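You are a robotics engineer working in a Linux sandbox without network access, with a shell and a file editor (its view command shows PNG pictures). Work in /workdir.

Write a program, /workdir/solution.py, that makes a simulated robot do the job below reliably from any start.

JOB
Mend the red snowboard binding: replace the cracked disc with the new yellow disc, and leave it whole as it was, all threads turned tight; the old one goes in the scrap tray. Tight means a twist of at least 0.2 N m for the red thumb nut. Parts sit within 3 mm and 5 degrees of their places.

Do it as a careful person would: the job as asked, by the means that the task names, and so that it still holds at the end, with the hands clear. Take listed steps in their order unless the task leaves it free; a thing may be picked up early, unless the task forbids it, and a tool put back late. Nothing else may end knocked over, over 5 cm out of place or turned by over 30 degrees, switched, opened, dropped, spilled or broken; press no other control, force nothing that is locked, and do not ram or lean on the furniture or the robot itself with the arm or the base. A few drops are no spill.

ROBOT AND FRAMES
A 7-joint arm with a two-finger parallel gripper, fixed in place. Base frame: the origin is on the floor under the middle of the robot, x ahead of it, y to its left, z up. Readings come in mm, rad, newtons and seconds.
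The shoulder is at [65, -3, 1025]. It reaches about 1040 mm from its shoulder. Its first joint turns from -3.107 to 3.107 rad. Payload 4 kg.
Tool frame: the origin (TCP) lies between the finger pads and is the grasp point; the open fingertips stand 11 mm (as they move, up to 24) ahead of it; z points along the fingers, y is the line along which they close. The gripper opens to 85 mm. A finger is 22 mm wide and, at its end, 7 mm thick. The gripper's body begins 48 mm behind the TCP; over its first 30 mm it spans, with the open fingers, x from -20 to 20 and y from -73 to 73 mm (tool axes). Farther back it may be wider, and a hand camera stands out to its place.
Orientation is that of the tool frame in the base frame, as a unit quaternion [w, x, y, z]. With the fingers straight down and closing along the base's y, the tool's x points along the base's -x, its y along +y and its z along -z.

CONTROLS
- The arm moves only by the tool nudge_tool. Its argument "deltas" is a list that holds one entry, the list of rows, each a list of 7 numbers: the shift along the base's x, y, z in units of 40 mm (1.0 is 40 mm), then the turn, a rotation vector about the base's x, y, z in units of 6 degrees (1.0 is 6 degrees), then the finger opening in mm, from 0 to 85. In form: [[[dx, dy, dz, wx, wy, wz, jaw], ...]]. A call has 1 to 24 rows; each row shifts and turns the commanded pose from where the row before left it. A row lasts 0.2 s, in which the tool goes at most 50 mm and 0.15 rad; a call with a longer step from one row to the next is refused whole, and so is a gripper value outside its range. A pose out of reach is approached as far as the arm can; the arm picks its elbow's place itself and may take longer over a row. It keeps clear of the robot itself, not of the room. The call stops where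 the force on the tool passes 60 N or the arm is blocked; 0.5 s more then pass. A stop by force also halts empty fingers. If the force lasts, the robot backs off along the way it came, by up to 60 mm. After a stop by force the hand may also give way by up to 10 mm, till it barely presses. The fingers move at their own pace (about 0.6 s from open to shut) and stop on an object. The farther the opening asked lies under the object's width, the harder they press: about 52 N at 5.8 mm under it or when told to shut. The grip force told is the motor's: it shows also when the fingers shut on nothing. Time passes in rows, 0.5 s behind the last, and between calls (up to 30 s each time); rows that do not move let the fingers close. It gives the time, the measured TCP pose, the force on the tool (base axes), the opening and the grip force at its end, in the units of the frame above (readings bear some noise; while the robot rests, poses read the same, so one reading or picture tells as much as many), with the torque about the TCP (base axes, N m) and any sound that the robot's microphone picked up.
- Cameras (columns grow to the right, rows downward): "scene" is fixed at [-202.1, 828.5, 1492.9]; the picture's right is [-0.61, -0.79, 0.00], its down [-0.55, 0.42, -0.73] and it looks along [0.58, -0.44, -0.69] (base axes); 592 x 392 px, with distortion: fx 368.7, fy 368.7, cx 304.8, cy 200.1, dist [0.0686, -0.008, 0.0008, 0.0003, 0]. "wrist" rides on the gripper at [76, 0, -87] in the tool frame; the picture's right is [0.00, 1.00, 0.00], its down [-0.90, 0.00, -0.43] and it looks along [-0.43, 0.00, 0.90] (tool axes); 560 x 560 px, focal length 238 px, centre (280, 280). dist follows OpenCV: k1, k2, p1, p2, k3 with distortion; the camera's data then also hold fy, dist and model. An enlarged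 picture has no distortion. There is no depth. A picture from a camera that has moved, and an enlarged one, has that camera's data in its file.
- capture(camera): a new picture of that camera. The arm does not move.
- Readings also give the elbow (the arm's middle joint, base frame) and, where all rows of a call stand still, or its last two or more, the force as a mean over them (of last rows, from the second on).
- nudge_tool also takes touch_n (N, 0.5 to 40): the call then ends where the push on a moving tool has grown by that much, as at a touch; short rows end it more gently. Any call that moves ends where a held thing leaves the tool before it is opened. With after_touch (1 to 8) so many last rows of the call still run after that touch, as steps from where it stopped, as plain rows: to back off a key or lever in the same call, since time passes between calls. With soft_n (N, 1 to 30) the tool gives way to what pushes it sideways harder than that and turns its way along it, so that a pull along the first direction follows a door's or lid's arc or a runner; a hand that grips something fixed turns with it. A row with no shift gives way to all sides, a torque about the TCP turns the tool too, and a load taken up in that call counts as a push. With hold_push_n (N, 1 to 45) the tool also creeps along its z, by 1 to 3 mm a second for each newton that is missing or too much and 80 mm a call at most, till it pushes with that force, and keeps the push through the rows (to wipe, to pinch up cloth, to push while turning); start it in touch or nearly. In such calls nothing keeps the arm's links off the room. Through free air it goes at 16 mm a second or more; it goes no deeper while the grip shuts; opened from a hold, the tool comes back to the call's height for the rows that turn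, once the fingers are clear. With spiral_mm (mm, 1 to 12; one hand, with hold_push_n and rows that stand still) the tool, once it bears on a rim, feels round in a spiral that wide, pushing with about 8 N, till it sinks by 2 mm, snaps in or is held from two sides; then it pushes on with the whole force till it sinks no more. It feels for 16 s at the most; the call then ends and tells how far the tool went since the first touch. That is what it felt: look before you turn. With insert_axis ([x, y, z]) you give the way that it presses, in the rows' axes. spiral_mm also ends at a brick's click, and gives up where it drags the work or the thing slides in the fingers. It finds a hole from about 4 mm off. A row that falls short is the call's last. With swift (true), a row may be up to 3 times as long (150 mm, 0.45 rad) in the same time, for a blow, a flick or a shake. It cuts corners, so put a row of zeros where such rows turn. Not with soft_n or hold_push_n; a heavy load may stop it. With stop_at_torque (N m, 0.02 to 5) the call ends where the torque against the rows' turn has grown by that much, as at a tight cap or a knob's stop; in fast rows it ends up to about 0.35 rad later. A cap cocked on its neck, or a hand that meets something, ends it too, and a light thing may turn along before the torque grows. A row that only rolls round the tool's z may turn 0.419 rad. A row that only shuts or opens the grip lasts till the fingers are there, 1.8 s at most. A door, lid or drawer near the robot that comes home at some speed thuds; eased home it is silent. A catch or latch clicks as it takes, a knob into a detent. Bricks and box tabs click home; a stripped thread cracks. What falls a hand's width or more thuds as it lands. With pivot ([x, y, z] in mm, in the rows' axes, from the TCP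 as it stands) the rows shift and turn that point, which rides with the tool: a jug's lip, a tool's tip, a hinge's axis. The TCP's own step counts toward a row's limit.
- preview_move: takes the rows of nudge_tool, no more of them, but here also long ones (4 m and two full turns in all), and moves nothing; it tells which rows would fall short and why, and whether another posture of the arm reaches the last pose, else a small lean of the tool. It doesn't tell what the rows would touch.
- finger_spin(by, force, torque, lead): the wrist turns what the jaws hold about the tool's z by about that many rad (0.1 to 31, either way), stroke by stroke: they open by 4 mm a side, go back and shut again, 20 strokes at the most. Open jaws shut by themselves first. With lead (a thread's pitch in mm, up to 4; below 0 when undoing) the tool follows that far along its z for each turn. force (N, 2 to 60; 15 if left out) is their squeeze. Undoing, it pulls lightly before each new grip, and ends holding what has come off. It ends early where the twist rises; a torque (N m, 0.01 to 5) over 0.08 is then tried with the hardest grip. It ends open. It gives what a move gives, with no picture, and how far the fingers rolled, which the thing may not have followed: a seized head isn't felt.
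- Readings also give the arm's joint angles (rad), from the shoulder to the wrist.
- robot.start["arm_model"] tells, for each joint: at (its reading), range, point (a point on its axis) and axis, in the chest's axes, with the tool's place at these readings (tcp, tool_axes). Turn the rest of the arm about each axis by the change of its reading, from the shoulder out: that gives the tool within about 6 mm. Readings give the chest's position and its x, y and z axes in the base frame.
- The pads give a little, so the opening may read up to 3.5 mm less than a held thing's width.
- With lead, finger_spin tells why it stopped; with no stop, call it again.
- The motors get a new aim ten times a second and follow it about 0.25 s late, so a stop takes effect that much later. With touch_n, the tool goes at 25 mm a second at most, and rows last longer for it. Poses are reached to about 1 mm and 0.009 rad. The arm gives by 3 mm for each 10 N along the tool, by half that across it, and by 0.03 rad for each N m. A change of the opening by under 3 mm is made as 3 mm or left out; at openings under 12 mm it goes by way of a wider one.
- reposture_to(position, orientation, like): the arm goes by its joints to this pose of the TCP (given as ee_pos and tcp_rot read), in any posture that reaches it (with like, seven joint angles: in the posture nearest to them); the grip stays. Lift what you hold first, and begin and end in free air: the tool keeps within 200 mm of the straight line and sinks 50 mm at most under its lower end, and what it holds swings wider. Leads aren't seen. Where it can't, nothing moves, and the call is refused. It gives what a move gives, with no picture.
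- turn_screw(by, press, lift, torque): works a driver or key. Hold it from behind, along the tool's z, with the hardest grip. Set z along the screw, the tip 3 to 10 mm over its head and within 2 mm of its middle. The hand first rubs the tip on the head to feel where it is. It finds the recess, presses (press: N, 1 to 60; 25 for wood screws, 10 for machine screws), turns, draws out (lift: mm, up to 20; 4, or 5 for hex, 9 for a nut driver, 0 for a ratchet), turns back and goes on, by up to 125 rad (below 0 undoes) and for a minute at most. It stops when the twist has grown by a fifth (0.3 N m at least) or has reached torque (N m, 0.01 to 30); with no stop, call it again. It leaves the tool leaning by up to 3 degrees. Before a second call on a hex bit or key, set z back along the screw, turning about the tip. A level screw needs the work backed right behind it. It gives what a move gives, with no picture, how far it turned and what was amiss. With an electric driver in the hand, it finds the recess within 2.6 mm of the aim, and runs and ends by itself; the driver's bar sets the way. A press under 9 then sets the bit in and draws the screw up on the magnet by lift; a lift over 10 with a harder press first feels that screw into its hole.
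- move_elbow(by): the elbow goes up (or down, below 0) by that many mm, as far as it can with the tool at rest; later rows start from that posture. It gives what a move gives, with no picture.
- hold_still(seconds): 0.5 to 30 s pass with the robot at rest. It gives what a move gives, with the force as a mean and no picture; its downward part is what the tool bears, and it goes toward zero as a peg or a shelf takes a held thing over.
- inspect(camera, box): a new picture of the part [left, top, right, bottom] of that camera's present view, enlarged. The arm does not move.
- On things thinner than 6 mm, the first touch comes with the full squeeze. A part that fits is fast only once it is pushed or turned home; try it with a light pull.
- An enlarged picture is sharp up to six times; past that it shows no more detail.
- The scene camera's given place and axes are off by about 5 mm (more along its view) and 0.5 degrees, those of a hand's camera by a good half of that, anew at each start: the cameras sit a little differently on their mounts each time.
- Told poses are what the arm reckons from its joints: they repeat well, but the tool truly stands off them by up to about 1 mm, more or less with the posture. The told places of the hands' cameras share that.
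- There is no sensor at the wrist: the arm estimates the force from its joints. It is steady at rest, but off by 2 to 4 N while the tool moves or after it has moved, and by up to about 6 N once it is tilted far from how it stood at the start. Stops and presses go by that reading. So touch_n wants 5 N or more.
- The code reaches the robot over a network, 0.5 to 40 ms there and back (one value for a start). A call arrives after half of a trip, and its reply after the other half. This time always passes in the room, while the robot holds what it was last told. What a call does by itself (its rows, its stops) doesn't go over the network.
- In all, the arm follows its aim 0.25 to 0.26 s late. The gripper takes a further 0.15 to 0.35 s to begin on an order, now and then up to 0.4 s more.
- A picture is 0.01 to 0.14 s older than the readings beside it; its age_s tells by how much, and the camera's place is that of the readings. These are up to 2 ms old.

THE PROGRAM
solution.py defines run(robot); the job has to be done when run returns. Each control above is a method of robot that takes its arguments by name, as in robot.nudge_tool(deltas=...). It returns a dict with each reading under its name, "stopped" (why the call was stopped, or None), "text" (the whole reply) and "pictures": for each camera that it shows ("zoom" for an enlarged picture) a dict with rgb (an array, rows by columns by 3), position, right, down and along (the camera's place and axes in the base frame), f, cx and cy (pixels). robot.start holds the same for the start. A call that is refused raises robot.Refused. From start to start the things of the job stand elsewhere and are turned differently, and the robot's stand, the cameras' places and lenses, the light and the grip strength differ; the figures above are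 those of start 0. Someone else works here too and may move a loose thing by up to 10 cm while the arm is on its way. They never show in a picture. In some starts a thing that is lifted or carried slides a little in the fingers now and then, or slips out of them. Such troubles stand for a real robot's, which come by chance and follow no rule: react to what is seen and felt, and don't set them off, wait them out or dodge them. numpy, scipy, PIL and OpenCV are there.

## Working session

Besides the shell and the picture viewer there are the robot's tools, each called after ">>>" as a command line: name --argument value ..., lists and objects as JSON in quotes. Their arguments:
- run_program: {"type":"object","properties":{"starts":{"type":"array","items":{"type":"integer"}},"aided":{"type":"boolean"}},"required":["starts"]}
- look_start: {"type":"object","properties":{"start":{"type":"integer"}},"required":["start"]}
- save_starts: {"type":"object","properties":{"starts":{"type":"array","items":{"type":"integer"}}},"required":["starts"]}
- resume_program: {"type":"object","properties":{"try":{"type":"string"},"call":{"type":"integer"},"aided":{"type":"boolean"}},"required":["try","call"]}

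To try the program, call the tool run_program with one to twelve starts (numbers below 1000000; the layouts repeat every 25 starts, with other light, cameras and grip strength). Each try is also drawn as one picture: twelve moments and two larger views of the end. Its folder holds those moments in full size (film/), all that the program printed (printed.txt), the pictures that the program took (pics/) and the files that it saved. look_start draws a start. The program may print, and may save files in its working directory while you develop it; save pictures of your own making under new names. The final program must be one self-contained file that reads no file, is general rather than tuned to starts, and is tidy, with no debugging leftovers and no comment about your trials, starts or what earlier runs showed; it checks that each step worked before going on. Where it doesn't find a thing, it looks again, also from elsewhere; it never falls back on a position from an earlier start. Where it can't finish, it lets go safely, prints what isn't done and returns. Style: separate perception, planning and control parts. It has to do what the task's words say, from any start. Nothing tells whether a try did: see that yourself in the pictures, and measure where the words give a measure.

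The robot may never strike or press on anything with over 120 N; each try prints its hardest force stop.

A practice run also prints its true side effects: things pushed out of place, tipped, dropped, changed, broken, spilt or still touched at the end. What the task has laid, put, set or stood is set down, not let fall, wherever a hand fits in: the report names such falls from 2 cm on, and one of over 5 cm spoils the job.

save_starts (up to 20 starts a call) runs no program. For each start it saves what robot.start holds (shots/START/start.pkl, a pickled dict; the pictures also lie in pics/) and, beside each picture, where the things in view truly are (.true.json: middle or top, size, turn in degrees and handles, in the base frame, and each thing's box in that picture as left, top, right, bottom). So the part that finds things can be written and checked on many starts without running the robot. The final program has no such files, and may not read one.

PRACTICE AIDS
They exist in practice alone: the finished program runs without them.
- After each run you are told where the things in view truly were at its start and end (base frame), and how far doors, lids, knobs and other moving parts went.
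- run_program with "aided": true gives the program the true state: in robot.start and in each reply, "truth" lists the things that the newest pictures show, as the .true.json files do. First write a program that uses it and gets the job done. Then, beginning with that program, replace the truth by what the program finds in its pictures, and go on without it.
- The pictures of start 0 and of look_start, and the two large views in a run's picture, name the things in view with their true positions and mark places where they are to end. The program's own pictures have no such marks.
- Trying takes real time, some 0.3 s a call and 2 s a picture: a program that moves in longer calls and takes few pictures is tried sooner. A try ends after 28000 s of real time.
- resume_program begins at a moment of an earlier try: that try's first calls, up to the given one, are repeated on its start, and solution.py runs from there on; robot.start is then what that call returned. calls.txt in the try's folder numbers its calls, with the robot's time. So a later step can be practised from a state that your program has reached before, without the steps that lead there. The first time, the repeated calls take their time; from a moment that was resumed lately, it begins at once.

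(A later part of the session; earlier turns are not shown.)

```bash
cd /workdir && ls && wc -l src/*.py dev/*.py && ls runs | tail -8 && cat runs/018_start0/log.txt | cut -c1-220
```

```text
bak
dev
pics
runs
shots
solution.py
src
start0
   114 src/a_head.py
    87 src/b_mesh.py
   117 src/c_parts.py
    89 src/cc_grips.py
   294 src/d_vision.py
    82 src/e_eyes.py
   159 src/f_plan.py
   138 src/g_arm.py
   383 src/h_job.py
    54 dev/ba.py
    36 dev/core.py
   109 dev/dbg.py
    10 dev/e1.py
    86 dev/e2.py
   107 dev/e3.py
     4 dev/ed.py
    20 dev/exp.py
    64 dev/fitshape.py
    14 dev/layouts.py
   108 dev/lib.py
   108 dev/lib_old.py
    39 dev/meas.py
     8 dev/mont.py
    48 dev/shapes.py
    16 dev/t1.py
     8 dev/t2.py
    23 dev/t3.py
    12 dev/t4.py
     7 dev/t5.py
    16 dev/t6.py
     2 dev/x1.py
  2362 total
017_start6
017_start8
018_start0
018_start11
018_start2
018_start5
018_start6
018_start8
[0] spots 001 [[522.0, 368.0, 838.0], [402.0, 379.0, 838.0]]
[7] recognise 002 [10.  0. 68.] [-7.8 14.7 -5. ][ 0. -0. -0.6] 0.94 1s
[16]  move_elbow {'by': 66.58301962449622} [  70.   40.   30.   72.    1.   77. -104.]
[19] calibrate 003 [1. 0.1 1.3][ 0. -0.  0.2] 0.94 post [-522.   29.  255.] z 770.13 TRUTH-err [-0.1  0.2 -1.4] dyaw 0.1 tilt 0.0/0
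[25]    ! stopped in row 12: F touch
[25] feel 23.4 p=[   0.  -120.7   25.9] l=[-0.  0.] f=-103 F=[-2.  0.  2.] w=0.0
[26] calibrate 004 [0.1 0. 1.4][-0. -0. -0.3] 0.94 post [-522.   26.  254.] z 771.56 TRUTH-err [ 0.   0.2 -0. ] dyaw -0.2 tilt 0.0/0
[26] find_tray
[33]  spots 005 [[-68.0, 389.0, -10.0], [304.0, 151.0, -10.0], [300.0, 300.0, -10.0], [280.0, 31.0, -10.0]]
[34]  recognise 006 [-68. 389. -10.] [-75.9 400.4 -32. ][-0.1 -0.2 89.9] 0.97 1s
[34] tray [-75.9 400.4 -32. ][-0.1 -0.2 89.9] TRUTH-err [0.4 0.7 7.4] dyaw -0.3 tilt 0.2/None
[34] search yellow disc
[36]  spots 007 [[181.0, 181.0, -10.0], [218.0, 175.0, -10.0], [200.0, 219.0, -10.0], [191.0, 137.0, -10.0]]
[46]   move_elbow {'by': 53.06247008687234} [ 29.  52. -19.  64. -26.  56.  86.]
[49]  recognise 008 [181. 181. -10.] [192. 171.4 -32.4][ -0.4 -0.1 105.2] 0.88 2s
[49] found [192. 171.4 -32.4][ -0.4 -0.1 105.2] TRUTH-err [-0.5  0.5  0.1] dyaw -0.0 tilt 0.3/0
[49] bring strap
[62]   feel 0.4 p=[-34.5  -0.3  90. ] l=[-0.  0.] f=90 F=[-0.  0.  1.] w=62.3
[65]  take True cost 3 p=[-34.8  -0.2  90. ] l=[-0.  0.] f=90 F=[-0.  0.  1.] w=43.6 goal [ 105. -160.  -18.2][0. 0. 0.]
[66]  in-hand 009 moved [ 0.5 -0.  0.2][-0.1 -1.4 0. ] 0.78
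[68]    ! heard: pop
[68]   in-hand 010 moved [-0.  0.  0.1][ 0.1 -0.1 -0.1] 0.77
[68]    load [-0. -0.3 18.2][-0.1 0.1 0. ] TRUTH-err [ 0.7  0.  -1.2] dyaw -0.2 tilt 0.1/0
[74]   in-hand 011 moved [ 0. -0.1 -0. ][ 0.3 -0.3 0.3] 0.73
[74]    load [ 104.9 -160.6  -6.5][-0.4 0.4 -0.2] TRUTH-err [-0.   0.3 -0.7] dyaw -0.4 tilt 0.5/0
[76]     ! stopped in row 4: F touch
[76]  feel 5.7 p=[  70.8 -160.3   71.5] l=[-0. -0.] f=90 F=[-0. -1.  0.] w=43.6
[78]  let go p=[  70.2 -159.8  116.8] l=[-0. -0.] f=90 F=[ 0. -1.  1.] w=61.9
[78] bring highback
[86]   feel 1.4 p=[ 89.2 -36.8 111.2] l=[23. -5.] f=62 F=[-1. -1.  1.] w=29.9
[88]  take True cost 3 p=[ 88.9 -36.8 111.4] l=[24. -5.] f=62 F=[-2. -0.  1.] w=6.1 goal [-152.7 -160.  -35.5][0. 0. 0.]
[89]  in-hand 012 moved [0. 0.1 0. ][0.2 0. 0. ] 0.9
[91]    ! heard: pop
[92]   in-hand 013 moved [-0.1 -0.2 0.2][-0.1 0.  0.2] 0.93
[92]    load [ 0.7 0.8 18.6][-0.2 -0.1 -0.6] TRUTH-err [ 0.5 -0.4 -0.4] dyaw -0.8 tilt 0.2/0
[96]   in-hand 014 moved [ 0.2 0.2 -0.2][ 0.1 0.1 -0.2] 0.95
[96]    load [-152.9 -160.1 -24.3][ 0.1 -0.1 0.2] TRUTH-err [ 0.4 -0.4 -0.3] dyaw -0.0 tilt 0.2/0
[99]     ! stopped in row 4: F touch
[99]  feel 7.0 p=[ -63.7 -197.    76.9] l=[24. -5.] f=62 F=[-2.  1.  1.] w=6.1
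[101]  let go p=[ -67.7 -214.9  117.4] l=[23. -5.] f=62 F=[ 1. -2.  1.] w=29.9
[101] bring footbed
[113]   feel 0.8 p=[ 9.3  0.3 36.7] l=[0. 0.] f=0 F=[-0. -1.  1.] w=74.9
[115]  take True cost 0 p=[ 9.1 -0.  36.8] l=[-0.  0.] f=0 F=[-1. -1.  1.] w=53.6 goal [ 0. 135. -5.][0. 0. 0.]
[116]  in-hand 015 moved [-0.1 0.1 -0.9][ 0.1 -0.5 -0.1] 0.92
[118]    ! heard: pop
[119]   in-hand 016 moved [ 0.1 -0.1 -0.2][-0.4 0.1 -0. ] 0.93
[119]    load [ 0.3 -0.1 19. ][-0.4 0.  0. ] TRUTH-err [0.8 0.2 0. ] dyaw -0.2 tilt 0.4/0
[123]   in-hand 017 moved [-0. -0.  0.2][-0.  0.2 -0.1] 0.69
[123]    load [ -1. 135.7  6.9][-0. -0.2 0.1] TRUTH-err [ 0.6  0.8 -0. ] dyaw -0.1 tilt 0.2/0
[127]     ! stopped in row 4: F touch
[127]  feel 6.4 p=[  9.  135.2  32.2] l=[0. 0.] f=0 F=[-0. -2.  2.] w=53.6
[129]  let go p=[  8.1 135.3  76.6] l=[0. 0.] f=0 F=[-0. -1.  1.] w=74.5
[129] bring thumb nut
[138]   feel 0.6 p=[24.5 -0.  43.4] l=[-0.  0.] f=0 F=[-0. -1.  2.] w=36.4
[140]  take True cost 0 p=[24.4  0.2 43.4] l=[-0.  0.] f=0 F=[-0.  0.  2.] w=24.8 goal [  5. -115.  0.][0. 0. 0.]
[209]  is_held_down True p=[24.6  0.1 48.5] l=[-0. -0.] f=157 F=[-0. -0. -1.] w=24.1
[223]  is_held_down True p=[24.8 -0.1 49.6] l=[ 0. -0.] f=157 F=[-0. -1. -0.] w=24.5
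[237]  is_held_down False p=[24.8 -0.5 55.1] l=[ 0. -0.] f=157 F=[-0. -0. -1.] w=24.8
[238]   in-hand 018 moved [-2.4 0.1 1.8][ 0.4 3.8 -0.3] 0.95
[238]    load [25. -0.6 39.9][ 5.1 -0.9 157.6] TRUTH-err [ 0.6  0.1 -1.5] dyaw 9.4 tilt 3.7/0
[245]  sag 26 [ 13.  53. -34.  77.  31.  63.  -8.] p=[   7.4 -116.1   40.1] l=[-1.  4.] f=-0 F=[-2.  1.  1.] w=24.8
[246]   in-hand 019 moved [-0.2 0.  0.4][ 0.1 -0.2 -0.7] 0.97
[246]    load [  4.5 -116.3  12.4][-0.1 0.2 0.7] TRUTH-err [-0.7  0.5 -1.1] dyaw 9.5 tilt 0.2/4
[248]     ! stopped in row 4: F touch
[248]  feel 5.6 p=[   7.  -115.9   27.5] l=[-1.  4.] f=-1 F=[-1. -0.  1.] w=24.5
[251]  let go p=[  10.4 -115.2   72.6] l=[-1.  4.] f=-1 F=[-0. -0. -1.] w=36.4
[251] bring thumb nut
[253]   sag 24 [ 20.  42. -36.  91.  29.  56. -21.] p=[-24.9   0.7  87.8] l=[-0. -0.] f=0 F=[-1. -2.  0.] w=36.4
[260]   feel 0.5 p=[-24.9  -0.5  43.4] l=[0. 0.] f=-0 F=[0. 0. 1.] w=36.4
[262]  take True cost 0 p=[-24.9  -0.4  43.4] l=[0. 0.] f=-0 F=[0. 0. 1.] w=24.8 goal [  5. -175.  0.][0. 0. 0.]
[330]  is_held_down True p=[-24.7  -0.2  48.2] l=[-0. -0.] f=157 F=[-2.  2. -2.] w=24.1
[344]  is_held_down True p=[-24.7  -0.2  49.1] l=[-0.  0.] f=157 F=[-2. -1. -1.] w=24.5
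[358]  is_held_down False p=[-24.4  -0.2  55.5] l=[-0. -0.] f=157 F=[-0. -2. -0.] w=24.5
[359]   in-hand 020 moved [-1.7 0.1 2.1][ 0.3 3.8 -1. ] 0.95
[359]    load [-24.4 -0.3 39.2][ 4.9 -0.4 157.8] TRUTH-err [ 1.4 -0.1 -1.2] dyaw 8.7 tilt 3.5/0
[366]  sag 22 [ 10.  54. -31.  73.  29.  64.   0.] p=[   6.9 -174.1   40. ] l=[-0.  4.] f=-1 F=[-1. -0.  0.] w=24.5
[367]   in-hand 021 moved [1.2 0. 0.7][ 0.1 -3.4 -0.6] 0.93
[367]    load [  4.6 -174.2  11.8][0.3 3.4 0.7] TRUTH-err [-1.3 -0.1 -1.6] dyaw 9.5 tilt 3.4/4
[369]     ! stopped in row 4: F touch
[369]  feel 4.6 p=[   6.2 -173.4   27. ] l=[-0.  1.] f=-1 F=[-1. -0.  2.] w=24.5
[371]  let go p=[   6.8 -173.8   71.8] l=[-0.  1.] f=-1 F=[-1. -1. -1.] w=36.4
[371] bring cracked disc
[374]   sag 23 [ 23.  45. -34.  86.  28.  58. -19.] p=[-0.5  0.  77.5] l=[-0. -0.] f=-0 F=[-1. -1.  1.] w=43.2
[379]   feel 0.7 p=[-0.4  0.2 32. ] l=[ 0. -0.] f=0 F=[-0. -0. -0.] w=43.2
[381]  take True cost 0 p=[-0.3  0.2 32.3] l=[-0.  0.] f=0 F=[-0. -0.  0.] w=29.9 goal [-75.9 400.4 -28.5][ 0. -0.2 29.9]
[382]  in-hand 022 moved [ 0. -0.2 -0.3][-0.1 0.7 0.2] 0.96
[385]   in-hand 023 moved [ 0.5 -0. -0. ][-0. -0.5 -0.1] 0.93
[385]    load [ 0.2 -0.2 27.1][0.1 0.4 0.1] TRUTH-err [ 0.4 -0.  -0.5] dyaw -0.1 tilt 0.4/0
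[391]  sag 30 [ 67.  57. -35.  75.  35.  58. -34.] p=[-77.1 399.7  15.4] l=[ 0. -1.] f=30 F=[-1. -1. -0.] w=29.9
[392]   in-hand 024 moved [-0.1 -0.1 0.4][-0.1 -0.2 0.2] 0.93
[392]    load [-76.3 400. -17.1][-0.1 -0.1 29.7] TRUTH-err [ 0.   0.2 -0.7] dyaw -0.5 tilt 0.1/1
[394]     ! stopped in row 4: F touch
[394]  feel 6.1 p=[-76.9 399.8   4.3] l=[ 0. -0.] f=30 F=[ 0. -1.  1.] w=29.9
[396]  let go p=[-77.3 400.   49.1] l=[ 0. -1.] f=30 F=[-1. -2.  0.] w=42.8
[396] bring yellow disc
[400]   sag 24 [ 45.  66. -34.  48.  34.  62. -11.] p=[184.9 170.3  31.7] l=[  3. -10.] f=15 F=[-2. -2.  1.] w=85.3
[401]   confirm yellow disc 025 True 0.95 moved [0.5 0.2] [192.4 171.4 -32.1][ -0.2 -0.1 105.3] TRUTH-err [-0.   0.5  0.4] dyaw 0.1 tilt 0.2/0
[402]   sag 24 [ 45.  66. -34.  48.  34.  62. -11.] p=[185.1 170.3  32. ] l=[  3. -10.] f=15 F=[-2. -2.  1.] w=85.3
[409]   feel 0.4 p=[194.3 171.8 -11.4] l=[ 3. -9.] f=15 F=[-1. -1.  1.] w=85.3
[412]  take True cost 32 p=[194.5 171.9  -9.3] l=[  3. -10.] f=15 F=[-0. -0.  4.] w=79.9 goal [0. 0. 0.][0. 0. 0.]
[414]   in-hand 026 moved [-0.  0.1 -0.1][ 0.1 0.6 -0.2] 0.93
[414]    load [191.8 171. -21.8][ -0.5 -0.7 105.5] TRUTH-err [ 0.7  0.2 -0.3] dyaw 0.3 tilt 0.8/0
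[422]   in-hand 027 moved [ 0.2 -0.  0.2][-0.1 -0.6 0.4] 0.92
[422]    load [ 0.7 0.9 33.3][ 0.4 0.2 -0.3] TRUTH-err [ 0.   0.3 -0.3] dyaw -0.5 tilt 0.5/1
[428]   in-hand 028 moved [-0. -0. -0.][ 0.  0.1 -0. ] 0.92
[428]    load [ 0.1 0.3 27.1][-0.1 -0.5 0.2] TRUTH-err [0.  0.5 0.5] dyaw -0.0 tilt 0.5/1
[434]   in-hand 029 moved [-0. -0. -0.][ 0. 0. -0.] 0.92
[434]    load [ 0.3 0.3 26.7][-0.2 -0.5 0.3] TRUTH-err [0.3 0.5 0. ] dyaw 0.1 tilt 0.5/1
[441]      ! stopped in row 9: F touch
[441]   feel 5.8 p=[-0.3 -1.6 23.6] l=[-10.  -0.] f=-90 F=[-0. -1.  1.] w=79.9
[441]  lower_into True p=[-0.3 -1.6 23.6] l=[-10.  -0.] f=-90 F=[-0. -1.  1.] w=79.9
[444]  let go p=[-0.6  6.5 68.1] l=[-10.  -0.] f=-89 F=[-2. -1. -0.] w=85.3
[444] bring thumb nut
[448]   confirm thumb nut 030 True 0.94 moved [1.  3.2] [  5.2 -116.1  -0.6][-0.2 0.3 -3. ] TRUTH-err [-0.1 -0.6 -1. ] dyaw 5.8 tilt 0.3/0
[458]   feel 1.1 p=[   5.3 -115.4   24.6] l=[-0.  0.] f=-33 F=[-0. -1. -1.] w=35.6
[460]  take True cost 0 p=[   5.3 -115.5   24.9] l=[-0.  0.] f=-33 F=[-0. -1. -0.] w=24.8 goal [25. 0. 17.][ 0. 0. 30.]
[462]   in-hand 031 moved [-2. -0.3 0.6][0.7 3.6 1.3] 0.97
[462]    load [  5.1 -114.9  11.1][-1.5 -3.1 -4.3] TRUTH-err [-0.4  0.6 -1.4] dyaw 4.6 tilt 3.5/0
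[469]   move_elbow {'by': 88.58821809165048} [ 28.  45. -24.  86.  23.  50. 141.]
[472]   in-hand 032 moved [ 0.2 0. -0.1][-0.2 -0.3 0.3] 0.95
[472]    load [24.5 0.8 33.6][  0.4  -0.1 -174.3] TRUTH-err [ 1.2  0.2 -1.8] dyaw 3.5 tilt 0.3/3
[478]   in-hand 033 moved [0.1 0.1 0.6][ 0.3 -1.4 0.7] 0.96
[478]    load [25.5 0.1 27.3][  1.6  -1.5 -174.1] TRUTH-err [ 2.1 -0.4 -2.2] dyaw 3.7 tilt 1.4/3
[484]   in-hand 034 moved [-0.  0.1 0.1][ 0.2 -0.1 0.1] 0.95
[484]    load [24.5 -0. 27.9][ -0.   0.4 -173.2] TRUTH-err [ 1.9  0.  -1.6] dyaw 3.6 tilt 0.3/2
[485]  feel 0.9 p=[23.6  0.3 47.3] l=[ 0. -2.] f=159 F=[-1. -1.  4.] w=24.1
[578]    ! stopped in row 13: the torque grew by the amount asked
[591]     ! fingers rolled: 0.297 | strokes: 2 | stopped: the twist at the wrist rose to the torque asked for
[591]  tighten True p=[25.3  0.1 43.6] l=[-0.  0.] f=-94 F=[-1. -2.  0.] w=37.4
[593]  let go p=[25.3  0.1 88.8] l=[-0.  0.] f=-94 F=[-1. -1.  0.] w=37.4
[593] bring thumb nut
[593] EXC in bring Trouble('the thumb nut lies where the hand cannot take it') p=[25.3  0.1 88.8] l=[-0.  0.] f=-94 F=[-1. -1.  0.] w=37.4
```

```bash
cd /workdir && cat src/h_job.py
```

```text
# ================================================================ control: looking, holding and carrying

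BENCH_LEVEL = 770.0     # a first guess; the pictures and a touch tell the true height
LOOKOUTS = [(60, 380), (130, 170), (0, 0), (130, -180), (-110, -180), (-110, 170), (100, 560), (0, -400)]
STRAIGHT_ON = [(0, -5), (0, -20), (0, 10), (0, 20), (0, 30)]
FROM_ASIDE = np.array([(55, -20), (55, 12), (40, 15), (25, 20), (15, 25), (10, 30)])


def on_table(points):
    return (points[..., 0] > -200) & (points[..., 0] < 340) & (points[..., 1] > -500) & (points[..., 1] < 650)


class Worker:
    """Finds parts, takes them, carries them and sets them down, and deals with what goes wrong in that."""

    def __init__(self, robot):
        self.arm, self.bench = Arm(robot), Bench()
        self.reach, self.eyes = self.arm.reach, Eyes(self.arm)
        self.planner = Planner(self.bench, self.reach)
        self.load = self.grip = self.hold = None

    # ---------------------------------------------------------------- moving

    def go(self, goal, jaw=None):
        """Take the tool to a pose, over whatever lies between; an empty hand opens to `jaw` on the way."""
        if jaw is not None and not self.load:
            self.arm.jaw = jaw
        corners = self.planner.way(self.arm.aim, goal, max(self.arm.width, self.arm.jaw), self.load, self.hold)
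        self.arm.travel(corners, 25 if self.load else 36)
        self.follow()

    def follow(self):
        """Check that the load is still in the fingers, and note where that puts it."""
        if self.load:
            self.load.pose = self.arm.tool @ inv(self.hold)
            if self.arm.width < max(self.grip.width - 12, 2.5):
                raise Slipped

    def face(self, point, distance, angles=STRAIGHT_ON):
        """Aim the hand camera at a point, if the arm can."""
        tool = self.planner.viewpoint(self.eyes.mount, np.array(point, float), distance, angles, self.load)
        if tool is not None:
            self.go(tool, 85)
        return tool is not None

    # ---------------------------------------------------------------- the first look

    def survey(self):
        """Find the binding, make it the frame of all that follows, and calibrate the hand camera on it."""
        whole = joined([(part.mesh, part.pose) for part in self.bench.binding])
        self.arm.reframe(self.spot_binding(whole))
        self.arm.travel([raised(self.arm.aim, max(260 - self.arm.aim[2, 3], 0))], 36)
        side, views = np.sign(self.reach.twist(self.arm.aim)) or 1, []
        for turn, distance, pitch in ((100 * side, 280, -5), (0, 240, -20), (-100 * side, 260, -5)):
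            if not self.face((0, 0, 40), distance, [(turn, pitch), (turn, -5), (0.7 * turn, 5)]):
                raise Trouble("the binding is out of reach")
            views.append(self.eyes.wrist(whole.points, 12 if views else 50))
            if len(views) == 1:
                self.reframe(recognise(views, whole, RED, [], whole.middle, [rot_z(yaw) for yaw in (-8, 0, 8)],
                                       [30, 30, 30, 0.05, 0.05, 9])[0], views)
        self.calibrate(whole, views, 0, 20)
        self.calibrate(whole, views, self.touch_board(), 0.01)
        self.eyes.balance = grey_balance(views, [(whole, HOME)])

    def spot_binding(self, whole):
        """The binding's rough pose, from the scene camera or else from a sweep of the hand camera."""
        def in_reach(points):
            return np.linalg.norm(points[..., :2] - self.reach.post[:2], axis=-1) < 900

        pose = find_binding(self.eyes.scene(), whole, BENCH_LEVEL, in_reach)
        first = self.reach.outward(self.arm.tool[:3, 3])
        for swing in (0, 25, 50, 25, 0, -25, -50):
            if pose is not None:
                return pose
            point = apply(shift(*self.reach.post[:2]) @ rot_z(first + swing), (560, 0, BENCH_LEVEL))
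            self.arm.travel(list(self.reach.viewpoints(self.eyes.mount, point, 450, [(0, 10), (0, 20)]))[:1], 36)
            pose = find_binding(self.eyes.wrist(), whole, BENCH_LEVEL, in_reach)
        raise Trouble("the red binding is nowhere to be seen")

    def reframe(self, frame, views):
        self.arm.reframe(frame)
        for view in views:
            view.pose, view.tool = inv(frame) @ view.pose, inv(frame) @ view.tool

    def calibrate(self, whole, views, level, doubt):
        pose, agreement, correction = fit(views, whole, shift(0, 0, level), [], [20, 20, doubt, 0.05, 0.05, 5], 10,
                                          pivot=shift(0, 0, level), camera_spread=[3, 3, 8, 0.5, 0.5, 0.5])
        if agreement < SURE:
            raise Trouble("the red binding does not look as it should")
        self.eyes.mount = self.eyes.mount @ correction
        self.reframe(shift(*pose[:3, 3]) @ rot_z(heading(pose[:3, 0])), views)

    def touch_board(self):
        """The height of the board's top, felt with the shut fingers beside the binding."""
        tool = hand_pose((0, -120, tip_reach(0)), lean_and_facing(self.arm.aim)[1])
        self.go(raised(tool, 40), 0)
        for _ in range(3):
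            self.arm.feel(raised(tool, -22))
            level = self.arm.tool[2, 3] - tool[2, 3]
            if level < 20:
                break
        self.arm.move(raised(self.arm.tool, 30))
        return level

    # ---------------------------------------------------------------- finding parts

    def confirm(self, part, spread=ON_LEVEL):
        """Look from here whether a part lies about where it was; if so, note its exact pose."""
        if part.pose is None:
            return False
        view, others = self.eyes.wrist(apply(part.pose, part.mesh.points), 20), self.bench.bodies(part)
        pose, agreement, _ = fit([view], part.mesh, part.pose, others, spread, min(part.mesh.radius / 3, 9))
        if agreement > SURE:
            part.pose = pose
        return agreement > SURE

    def locate(self, part):
        """Look at a part where it should be, and search for it if it is not there."""
        if part.pose is None or not (self.face(part.middle, 170 + part.mesh.radius) and self.confirm(part)):
            self.search(part)

    def sweep(self, part):
        """Look over the table, first where a part was last; yields the spots that have its colour."""
        last, tried = np.array(LOOKOUTS[0]) if part.pose is None else part.middle[:2], []
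        part.pose, part.fast = None, False
        for place in [last] + sorted(LOOKOUTS, key=lambda place: length(last - place)):
            if self.face((*place, 0), 360):
                others = self.bench.bodies(self.load)
                for point in spots(self.eyes.wrist(), part.mesh, part.material, others, -10, on_table):
                    if all(length(point - other) > 15 for other in tried):
                        tried.append(point)
                        yield point

    def find_tray(self):
        tray = self.bench.tray
        for point in self.sweep(tray):
            view = self.eyes.wrist([point], 1.5 * tray.mesh.radius)
            pose, agreement = recognise([view], tray.mesh, PALE, self.bench.bodies(), point, yaws(180),
                                        ON_LEVEL, TABLE + tray.mesh.middle[2])
            if agreement > 0.62 and on_table(pose[:3, 3]):
                tray.pose = pose
                return
        raise Trouble("the scrap tray is nowhere to be found")

    def search(self, part):
        if not any(self.examine(part, point) for point in self.sweep(part)):
            raise Trouble(f"the {part.name} is nowhere to be found")

    def examine(self, part, point):
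        """Look at a spot from two sides and see whether the part lies there."""
        views = []
        for side in (-1, 1) if self.reach.twist(self.arm.aim) < 0 else (1, -1):
            if self.face(point, 190 + part.mesh.radius, FROM_ASIDE * (side, 1)):
                views.append(self.eyes.wrist([point], part.mesh.radius + 25))
        if not views:
            return False
        others = self.bench.bodies()
        pose, agreement = recognise(views, part.mesh, part.material, others, point,
                                    yaws(180), [10, 10, 10, 0.3, 0.3, 15])
        part.pose = pose if agreement > SURE else None
        return agreement > SURE

    def sight_load(self):
        """See how the load sits in the fingers now."""
        part, error = self.load, HOME
        if part.sighting and np.all(np.less(apart(part.sighting[0], self.hold), (15, 12))):
            error = part.sighting[1]
        view = self.eyes.wrist(apply(part.pose, part.mesh.points))
        self.follow()
        pose, agreement = find_in_hand(view, part.mesh, part.pose @ error, self.bench.bodies(part))
        if agreement > 0.55:
            self.hold = error @ inv(pose) @ view.tool
            self.follow()

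    def learn_sighting(self):
        """While the load still sits in its place, see how far a fit from this side is off."""
        part = self.load
        view = self.eyes.wrist(apply(part.pose, part.mesh.points))
        pose, agreement = find_in_hand(view, part.mesh, part.pose, self.bench.bodies(part))
        if agreement > 0.55:
            part.sighting = self.hold, inv(part.pose) @ pose

    # ---------------------------------------------------------------- taking and setting down

    def take(self, part, transfer):
        """Shut the fingers on a part; False if it is not where the transfer was planned for."""
        grip, planned = transfer.grip, part.pose
        self.go(backed(part.pose @ grip.pose, STAND_OFF), grip.opening)
        if not part.fast:
            if not self.confirm(part):
                self.search(part)
            if np.any(np.greater(apart(part.pose, planned, grip.pose[:3, 3]), (8, 8))):
                return False
            self.go(backed(part.pose @ grip.pose, STAND_OFF), grip.opening)
        tool = part.pose @ grip.pose
        self.arm.settle(backed(tool, 35))
        if self.arm.feel(tool, 9) < 3 or self.arm.feel(tool, 12) < 3:
            self.arm.set_jaw(0)
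            self.arm.rest()
            if abs(self.arm.width - grip.width) < 4 and self.arm.width > 2.5:
                self.load, self.grip, self.hold = part, grip, inv(part.pose) @ self.arm.tool
                return True
        self.let_go(grip.opening)
        self.search(part)
        return False

    def let_go(self, opening):
        self.load = None
        self.arm.ease()
        self.arm.set_jaw(opening)
        self.arm.move(backed(self.arm.aim, STAND_OFF), 15)

    def hover(self, goal, height):
        """Hold the load exactly over a goal, however it may have slid on the way."""
        self.go(raised(goal, height + 6) @ self.hold)
        for _ in range(3):
            self.sight_load()
            if np.all(np.less(apart(self.load.pose, raised(goal, height), self.load.mesh.middle), (0.6, 0.5))):
                break
            self.arm.settle(raised(goal, height) @ self.hold)
            self.follow()

    def set_down(self, goal):
        """Lower the load till it stands, and let go."""
        self.go(raised(goal, 12) @ self.hold)
        self.sight_load()
        self.arm.move(raised(goal, 8) @ self.hold)
        for _ in range(3):
            self.arm.feel(raised(goal, -6) @ self.hold, 6)
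            self.follow()
            if self.load.pose[2, 3] < goal[2, 3] + 4:
                break
        self.let_go(self.grip.opening)

    def bring(self, part, goals, finish, free=None):
        """Take a part and do `finish` with it at one of the goals; take it anew as often as that fails."""
        for _ in range(8):
            transfer = self.planner.transfer(part, part.pose, goals)
            if transfer is None:
                raise Trouble(f"the {part.name} lies where the hand cannot take it")
            try:
                if self.take(part, transfer):
                    (free or self.lift)(part)
                    if finish(transfer.goal) is not False:
                        return
            except Slipped:
                part.pose = self.arm.tool @ inv(self.hold)
                self.load = None
                self.arm.move(backed(self.arm.tool, STAND_OFF))
                self.search(part)
        raise Trouble(f"the {part.name} could not be brought to its place")

    def lift(self, part):
        """Draw the load straight up out of whatever holds it."""
        if part.fast:
            self.learn_sighting()
        height = self.arm.tool[2, 3]
        self.arm.move(raised(self.arm.aim, max(part.entry + 4, 19) if part.fast else 12), 3 if part.fast else 6)
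        if self.arm.tool[2, 3] < height + 5:
            self.arm.ease()
            self.let_go(self.grip.opening)
            raise Trouble(f"the {part.name} does not come out")
        part.fast = False
        self.follow()
        self.sight_load()


# ================================================================ control: the job

NUT_TORQUE = 0.35
NUT_GRIP = 26.0     # height of the TCP over the underside of a nut that is turned


class Job(Worker):
    """The steps of the repair."""

    def steps(self):
        bench = self.bench
        clipped = [bench.strap, bench.highback, bench.footbed]
        yield "find the binding", self.survey
        yield "find the scrap tray", self.find_tray
        yield "find the yellow disc", lambda: self.search(bench.new_disc)
        for part in clipped:
            yield f"take off the {part.name}", lambda part=part: self.bring(part, [part.park], self.set_down)
        for nut in bench.nuts:
            yield "take off a thumb nut", lambda nut=nut: self.bring(nut, [nut.park], self.set_down, self.unscrew)
        yield "put the cracked disc in the scrap tray", self.scrap_old_disc
        yield "fit the yellow disc", lambda: self.bring(bench.new_disc, bench.new_disc.homes, self.seat)
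        for nut in bench.nuts:
            yield "tighten a thumb nut", lambda nut=nut: self.bring(nut, nut.homes, self.screw_on)
        for part in reversed(clipped):
            yield f"click the {part.name} home", lambda part=part: self.bring(part, part.homes, self.click_home)
        yield "check the mended binding", self.check

    def unscrew(self, nut):
        """Turn the nut in the fingers off its stud, if it is on one."""
        if length(nut.pose[:3, 3] - nut.homes[0][:3, 3]) < 8:
            self.hold = hand_pose((0, 0, NUT_GRIP), 0)
            for stroke in range(14):
                if stroke:
                    self.regrip(-WIDEST_TWIST)
                self.arm.roll_to(WIDEST_TWIST, 0.9)
                if (stroke > 4 or not nut.fast) and not self.arm.is_held_down():
                    break
            nut.fast = False
        self.lift(nut)

    def regrip(self, twist, point=None):
        """Open, roll back, and shut on the nut again, there or with the TCP at `point`."""
        self.arm.set_jaw(34)
        if point is not None:
            self.arm.settle(hand_pose(point, lean_and_facing(self.arm.aim)[1]))
        self.arm.roll_to(twist)
        self.arm.set_jaw(0)

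    def scrap_old_disc(self):
        tray, disc = self.bench.tray, self.bench.old_disc
        self.bring(disc, [tray.pose @ shift(0, 0, 3.5) @ rot_z(yaw) for yaw in range(0, 360, 30)], self.set_down)

    def lower_into(self, goal):
        """Feel the load into what takes it; returns whether it went in."""
        for _ in range(2):
            gap = self.arm.feel(raised(goal, -5) @ self.hold) - 5
            if gap < 3.5:
                break
        if gap > 3.5:
            self.arm.rest(5, hold_push_n=10, spiral_mm=3.5, insert_axis=[0, 0, -1])
            self.arm.ease()
        self.follow()
        return self.load.pose[2, 3] < goal[2, 3] + 3.5

    def seat(self, goal):
        for _ in range(4):
            self.hover(goal, self.load.entry + 4)
            if self.lower_into(goal):
                self.load.pose = goal
                self.let_go(self.grip.opening)
                return
            self.arm.move(raised(self.arm.tool, 15))
        raise Trouble(f"the {self.load.name} does not go into its place")

    def screw_on(self, goal):
        nut = self.load
        turn = self.reach.outward(goal[:3, 3]) + WIDEST_TWIST - lean_and_facing(goal @ self.hold)[1]
        self.hover(goal @ rot_z(turn), nut.entry + 5)
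        self.arm.feel(raised(goal @ rot_z(turn), nut.entry - 3) @ self.hold, 6)
        start = raised(self.arm.aim, -1.5)
        self.arm.send([about(goal[:3, 3], rot_z(-turned)) @ start for turned in np.arange(0, 2 * WIDEST_TWIST + 1, 8)])
        for stroke in range(6):
            self.regrip(WIDEST_TWIST, None if stroke else apply(goal, (0, 0, nut.entry - 0.5 + NUT_GRIP)))
            if self.arm.roll_to(-WIDEST_TWIST, -0.9, stop_at_torque=0.3):
                break
        if not self.arm.tighten(NUT_TORQUE):
            raise Trouble("a thumb nut does not get tight")
        nut.pose, nut.fast = goal, True
        self.let_go(self.grip.opening)

    def click_home(self, goal):
        part = self.load
        for yaw in (0, 0, 1.5, -1.5, 0):
            self.hover(about(apply(goal, part.mesh.middle), rot_z(yaw)) @ goal, part.entry + 4)
            self.arm.sounds.clear()
            if self.lower_into(goal) and self.arm.press():
                part.pose, part.fast = goal, True
                self.let_go(self.grip.opening)
                return
            self.arm.move(raised(self.arm.tool, part.entry + 6), 5)
        raise Trouble(f"the {part.name} does not click home")

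    def check(self):
        self.face((0, 0, 40), 300)


def run(robot):
    job = Job(robot)
    steps = list(job.steps())
    for done, (_, step) in enumerate(steps):
        try:
            step()
        except Trouble as trouble:
            print(f"Stopped: {trouble}. Not done: " + "; ".join(name for name, _ in steps[done:]) + ".")
            return
    print("The binding is mended and the cracked disc lies in the scrap tray.")
```

```bash
cd /workdir && cat src/a_head.py src/cc_grips.py src/f_plan.py
```

```text
"""Replace the cracked disc of the red snowboard binding by the yellow one.

Lengths are in mm, angles in degrees, poses are 4 x 4 matrices.  The bench frame has its origin
on the board's top under the middle of the disc, x toward the heel, y toward the nose and z up.
Each part is modelled in that frame as it sits in the whole binding, so "in place" is the identity.
"""
from collections import namedtuple
from functools import cached_property, lru_cache

import cv2
import numpy as np
from scipy.interpolate import CubicSpline
from scipy.spatial import cKDTree
from scipy.spatial.transform import Rotation


class Trouble(Exception):
    """A step did not work and could not be put right."""


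class Slipped(Exception):
    """The part is no longer in the fingers."""


# ================================================================ geometry

HOME = np.eye(4)


def shift(x=0.0, y=0.0, z=0.0):
    pose = np.eye(4)
    pose[:3, 3] = x, y, z
    return pose


def spin(vector):
    """Rotation by a rotation vector given in degrees."""
    pose = np.eye(4)
    pose[:3, :3] = cv2.Rodrigues(np.radians(np.array(vector, float)))[0]
    return pose


def rot_x(angle):
    return spin((angle, 0, 0))


def rot_y(angle):
    return spin((0, angle, 0))


def rot_z(angle):
    return spin((0, 0, angle))


def yaws(period, step=15):
    return [rot_z(yaw) for yaw in range(0, period, step)]


def screw(values):
    """The pose made of a shift and a rotation vector, six numbers in all."""
    return shift(*values[:3]) @ spin(values[3:])


def inv(pose):
    return np.linalg.inv(pose)


def apply(pose, points):
    return np.asarray(points, float) @ pose[:3, :3].T + pose[:3, 3]


def about(point, turn):
    """The rotation `turn` made about a point."""
    return shift(*point) @ turn @ shift(*-np.asarray(point, float))


def rotvec(pose):
    return Rotation.from_matrix(pose[:3, :3]).as_rotvec(degrees=True)


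def length(vector):
    return float(np.linalg.norm(vector))


def unit(vectors):
    vectors = np.asarray(vectors, float)
    return vectors / np.maximum(np.linalg.norm(vectors, axis=-1, keepdims=True), 1e-9)


def heading(vector):
    return float(np.degrees(np.arctan2(vector[1], vector[0])))


def tilt_of(pose):
    return float(np.degrees(np.arccos(np.clip(pose[2, 2], -1, 1))))


def wrap(angle, period=360):
    return (angle + period / 2) % period - period / 2




def raised(pose, height):
    return shift(0, 0, height) @ pose


def backed(tool, distance):
    return tool @ shift(0, 0, -distance)


def apart(first, second, point=(0, 0, 0)):
    """How far two poses differ: in mm at a point of theirs, and in degrees."""
    return length(apply(first, point) - apply(second, point)), length(rotvec(first @ inv(second)))
# ================================================================ the parts and the ways to hold them

DOWNWARD = np.diag([1.0, -1.0, -1.0, 1.0])
Grip = namedtuple("Grip", "pose width opening cost")


def hand_pose(point, facing, tilt=0.0):
    """Fingers down with the camera's side toward `facing`, the tips swung that way by `tilt`."""
    return shift(*point) @ rot_z(facing) @ rot_y(-tilt) @ DOWNWARD


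def swung(pose, width, opening, swings, cost=0):
    """A grip, also swung about the line along which the fingers close, and with the camera on the other side."""
    return [Grip(pose @ about((0, 0, 5), rot_y(swing)) @ rot_z(flip), width, opening, cost + abs(swing) + flip / 20)
            for swing in swings for flip in (0, 180)]


def low_grip(floor, facing, tilt, width, opening, cost):
    """A grip on something low, with the pads' lowest corner at the height `floor`."""
    pose = hand_pose((0, 0, floor), facing, tilt) @ shift(np.clip(tilt / 2.5, -10, 10), 0, -tip_reach(width))
    return Grip(pose, width, opening, cost + abs(tilt))


def strap_grips():
    return swung(hand_pose((STRAP_X, 0, 90), 90), 43.5, 62, (0, -15, 15, -30, 30, -45, 45))


def highback_grips():
    grips = []
    for side in (1, -1):
        wing = shift(89.3, -36.7 * side, 112.6) @ spin((23.4 * side, -4.7, 0)) @ hand_pose((0, 0, 0), 62 * side)
        grips += swung(wing, 6, 30, (0, -8, 8, -16, 16, -30, 30, -45, 45), cost=1 - side)
    return grips


def footbed_grips():
    return swung(hand_pose((10, 0, 37), 0), 54, 74, (0, -15, 15, -30, 30, -45, 45))


def disc_grips():
    tilts = (0, 10, 20, 25, 30, 35, 40, 45, 50, -15, -30)
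    return ([low_grip(FLANGE_TOP + 1, facing, tilt, 30, 43, 0) for facing in (0, 180) for tilt in tilts]
            + [low_grip(FLANGE_TOP - 0.5, facing + askew, tilt, 80, 85, 20 + abs(askew))
               for facing in (90, 270) for askew in (0, -15, 15) for tilt in tilts])


def nut_grips():
    return [low_grip(1.8, facing, tilt, 24, 36, 0) for facing in range(0, 360, 30) for tilt in (0, 20, 35, 45, -20, -45)]


class Part:
    """A thing of the job, where it belongs, and what is known of it now."""

    def __init__(self, name, mesh, material, pose=HOME, grips=(), homes=(HOME,), park=None, entry=0.0):
        self.name, self.mesh, self.material = name, mesh, material
        self.grips = sorted(grips, key=lambda grip: grip.cost)
        self.homes, self.park = list(homes), park
        self.entry = entry      # how high over its place it first meets what takes it
        self.pose = pose        # None while it has not been found
        self.fast = pose is not None
        self.sighting = None    # a grip, and how far a fit from there is off

    @property
    def middle(self):
        return apply(self.pose, self.mesh.middle)


class Bench:
    """All that is known of the workplace."""

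    def __init__(self):
        self.board = Part("board", joined([(bench_mesh(), HOME), (studs_mesh(), HOME)]), DECK)
        self.baseplate = Part("baseplate", baseplate_mesh(), RED)
        self.strap = Part("strap", strap_mesh(), RED, grips=strap_grips(), park=shift(105, -160, -18.2), entry=15)
        self.highback = Part("highback", highback_mesh(), RED, grips=highback_grips(),
                             park=shift(-152.7, -160, -35.5), entry=15)
        self.footbed = Part("footbed", footbed_mesh(), RED, grips=footbed_grips(), park=shift(0, 135, -5), entry=9)
        self.nuts = [Part("thumb nut", nut_mesh(), RED, shift(x, 0, BAR_TOP), nut_grips(),
                          [shift(x, 0, BAR_TOP) @ rot_z(yaw) for yaw in range(0, 360, 30)], shift(5, y, 0), entry=6)
                     for x, y in ((STUD_X, -115), (-STUD_X, -175))]
        self.old_disc = Part("cracked disc", disc_mesh(BEIGE), BEIGE, grips=disc_grips(), entry=23)
        self.new_disc = Part("yellow disc", disc_mesh(YELLOW), YELLOW, None, disc_grips(), (HOME, rot_z(180)), entry=23)
        self.tray = Part("scrap tray", tray_mesh(), PALE, None)
        self.binding = [self.baseplate, self.old_disc, *self.nuts, self.footbed, self.highback, self.strap]
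        self.parts = [self.board, *self.binding, self.new_disc, self.tray]

    def bodies(self, *without):
        """The placed meshes of all parts but these."""
        return [(part.mesh, part.pose) for part in self.parts if part.pose is not None and part not in without]
# ================================================================ planning

UPPER_ARM, FOREARM, WRIST_TO_TCP = 420.7, 314.5, 309.5
LONGEST_SPAN, EASY_SPAN, WIDEST_TWIST = 726.0, 705.0, 160.0
STAND_OFF = 45.0
CARD_FOOT, CARD_LEAN = 180.0, 0.55
Transfer = namedtuple("Transfer", "grip goal cost")


def lean_and_facing(pose):
    """Splits a tool's orientation into a lean away from straight down and a heading."""
    lean = unit(np.cross((0, 0, -1), pose[:3, 2])) * tilt_of(pose @ DOWNWARD)
    return lean, heading((spin(-lean) @ pose)[:3, 0])


class Reach:
    """What the arm can do from its post, a point on its first joint's axis level with the shoulder."""

    def __init__(self, post):
        self.post = post

    def outward(self, point):
        return heading(np.subtract(point, self.post))

    def twist(self, tool):
        """How far the camera is turned from pointing away from the robot."""
        return wrap(lean_and_facing(tool)[1] - self.outward(apply(tool, (0, 0, -WRIST_TO_TCP))))

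    def strain(self, tool):
        """0 for an easy pose, more for an awkward one, infinite for one out of reach."""
        wrist = apply(tool, (0, 0, -WRIST_TO_TCP)) - self.post
        span = length(wrist)
        if not 280 < span < LONGEST_SPAN or length(wrist[:2]) < 170 or abs(self.twist(tool)) > WIDEST_TWIST + 2:
            return np.inf
        slope = np.arcsin(wrist[2] / span) - np.arccos((span ** 2 + FOREARM ** 2 - UPPER_ARM ** 2) / (2 * span * FOREARM))
        forearm = np.append(unit(wrist[:2]) * np.cos(slope), np.sin(slope))
        bend = np.degrees(np.arccos(np.clip(forearm @ tool[:3, 2], -1, 1)))
        return max(span - EASY_SPAN, 12 - bend, 0) / 4 + abs(self.twist(tool)) / 60 if bend < 111 else np.inf

    def route(self, start, goal, step):
        """Poses from start to goal, turning the way round that the last joint allows."""
        (lean, facing), (goal_lean, goal_facing) = lean_and_facing(start), lean_and_facing(goal)
        turn = wrap(goal_facing - facing)
        if abs(turn) > 10:
            turn += 360 * round((self.twist(goal) - self.twist(start) - turn) / 360)
        offset = goal[:3, 3] - start[:3, 3]
        count = int(max(length(offset) / step, (abs(turn) + length(goal_lean - lean)) / 8)) + 1
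        return [shift(*start[:3, 3] + t * offset) @ spin(lean + t * (goal_lean - lean))
                @ hand_pose((0, 0, 0), facing + t * turn) for t in np.arange(1, count + 1) / count]

    def elbow_sag(self, tool, elbow):
        """How far the elbow lies under the highest place it could have."""
        axis = unit(apply(tool, (0, 0, -WRIST_TO_TCP)) - self.post)
        spoke = elbow - self.post - axis * (axis @ (elbow - self.post))
        return length(spoke) * length(axis[:2]) - spoke[2]

    def viewpoints(self, mount, point, distance, angles):
        """Tool poses in reach that look at a point; an angle is the camera's turn off outward and its pitch."""
        for side, pitch in angles:
            tool = hand_pose((0, 0, 0), self.outward(point) + side, pitch + tilt_of(mount))
            tool = shift(*point - apply(tool @ mount, (0, 0, distance))) @ tool
            if self.strain(tool) < np.inf:
                yield tool


class Room:
    """The space that a set of placed meshes leaves free."""

    CELL, CELLS = 4.0, 500

    def __init__(self, bodies):
        self.points = np.vstack([apply(pose, mesh.cloud) for mesh, pose in bodies])

    @cached_property
    def tree(self):
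        return cKDTree(self.points)

    @cached_property
    def heights(self):
        heights = np.full((self.CELLS, self.CELLS), TABLE, np.float32)
        np.maximum.at(heights, self.cells(self.points), self.points[:, 2])
        return heights

    def cells(self, points):
        return tuple(np.clip(points[:, :2] / self.CELL + self.CELLS / 2, 0, self.CELLS - 1).astype(int).T)

    def admits(self, points, gap):
        return points[:, 2].min() > TABLE + gap and np.isinf(self.tree.query(points, distance_upper_bound=gap)[0]).all()

    def safe_height(self, poses, points, margin):
        """How high these poses' origins must lie for points that ride on them to pass over everything."""
        heights = cv2.dilate(self.heights, np.ones((2 * int(margin / self.CELL) + 1,) * 2, np.uint8))
        needed = [-np.inf]
        for pose in poses:
            placed = apply(pose, points)
            lift = (heights[self.cells(placed)] + margin - placed[:, 2]).max()
            if lift > 0:
                needed.append(pose[2, 3] + lift)
        return max(needed)


class Planner:
    """Chooses grips and ways."""

    def __init__(self, bench, reach):
        self.bench, self.reach, self.wrist = bench, reach, wrist_mesh().cloud[::6]

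    def hand(self, jaw):
        return np.vstack([hand_mesh(round(jaw)).cloud, self.wrist])

    def way(self, start, goal, jaw, load=None, hold=None):
        """Corners of a way over everything, as low as is safe; `load` is a part held with the tool at `hold`."""
        room, points, margin = Room(self.bench.bodies(load)), self.hand(jaw)[::5], 14
        if load:
            points, margin = np.vstack([points, apply(inv(hold), load.mesh.cloud)]), 9
        across, along, _ = goal[:3, 3] - start[:3, 3]
        bends = [[shift(across, 0, 0) @ start], [shift(0, along, 0) @ start]] if load and min(abs(across), abs(along)) > 40 else []
        ways = []
        for bend in [[]] + bends:
            corners = [start, *bend, goal]
            poses = [start] + [pose for leg in zip(corners, corners[1:]) for pose in self.reach.route(*leg, 10)]
            height = room.safe_height(poses, points, margin)
            over = [raised(corner, max(height - corner[2, 3], 0)) for corner in corners]
            ways.append((max(height, 0) + 8 * len(bend), over if height > start[2, 3] else over[1:]))
        corners = min(ways, key=lambda way: way[0])[1]
        return corners + [goal] * bool(corners[-1][2, 3] > goal[2, 3])

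    def viewpoint(self, mount, point, distance, angles, load=None):
        """The first pose in reach that looks at a point and keeps clear of things and of the card behind them."""
        room, hand = Room(self.bench.bodies(load)), self.hand(85)[::5]
        for farther in (0, 40, 80):
            for tool in self.reach.viewpoints(mount, point, distance + farther, angles):
                x, _, z = apply(tool, hand).T
                if room.safe_height([tool], hand, 20) == -np.inf and np.all(x < CARD_FOOT + CARD_LEAN * (z - TABLE)):
                    return tool
        return None

    def strain(self, tool, lift):
        return max(self.reach.strain(pose) for pose in (tool, raised(tool, lift), backed(tool, STAND_OFF)))

    def has_room(self, room, tool, grip):
        """Whether the open hand can come to this pose and shut there."""
        return (room.admits(apply(tool, self.hand(grip.width)), 1.1)
                and all(room.admits(apply(backed(tool, back), self.hand(grip.opening)), 1.5) for back in (0, 20, STAND_OFF)))

    def transfer(self, part, pose, goals, grips=None):
        """The easiest grip with which a part can be brought from a pose to one of the goals, or None."""
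        room, options = Room(self.bench.bodies(part)), []
        for grip in grips or part.grips:
            cost = grip.cost + self.strain(pose @ grip.pose, part.entry + 5)
            if cost < np.inf:
                options += [Transfer(grip, goal, cost + self.strain(goal @ grip.pose, part.entry + 10)) for goal in goals]
        for grip, goal, cost in sorted(options, key=lambda option: option.cost):
            start, end = pose @ grip.pose, goal @ grip.pose
            if cost < np.inf and self.has_room(room, start, grip) and self.has_room(room, end, grip):
                way = self.way(raised(start, 12), raised(end, 12), grip.width, part, grip.pose)
                if all(self.reach.strain(corner) < np.inf for corner in way):
                    return Transfer(grip, goal, cost)
        return None
```

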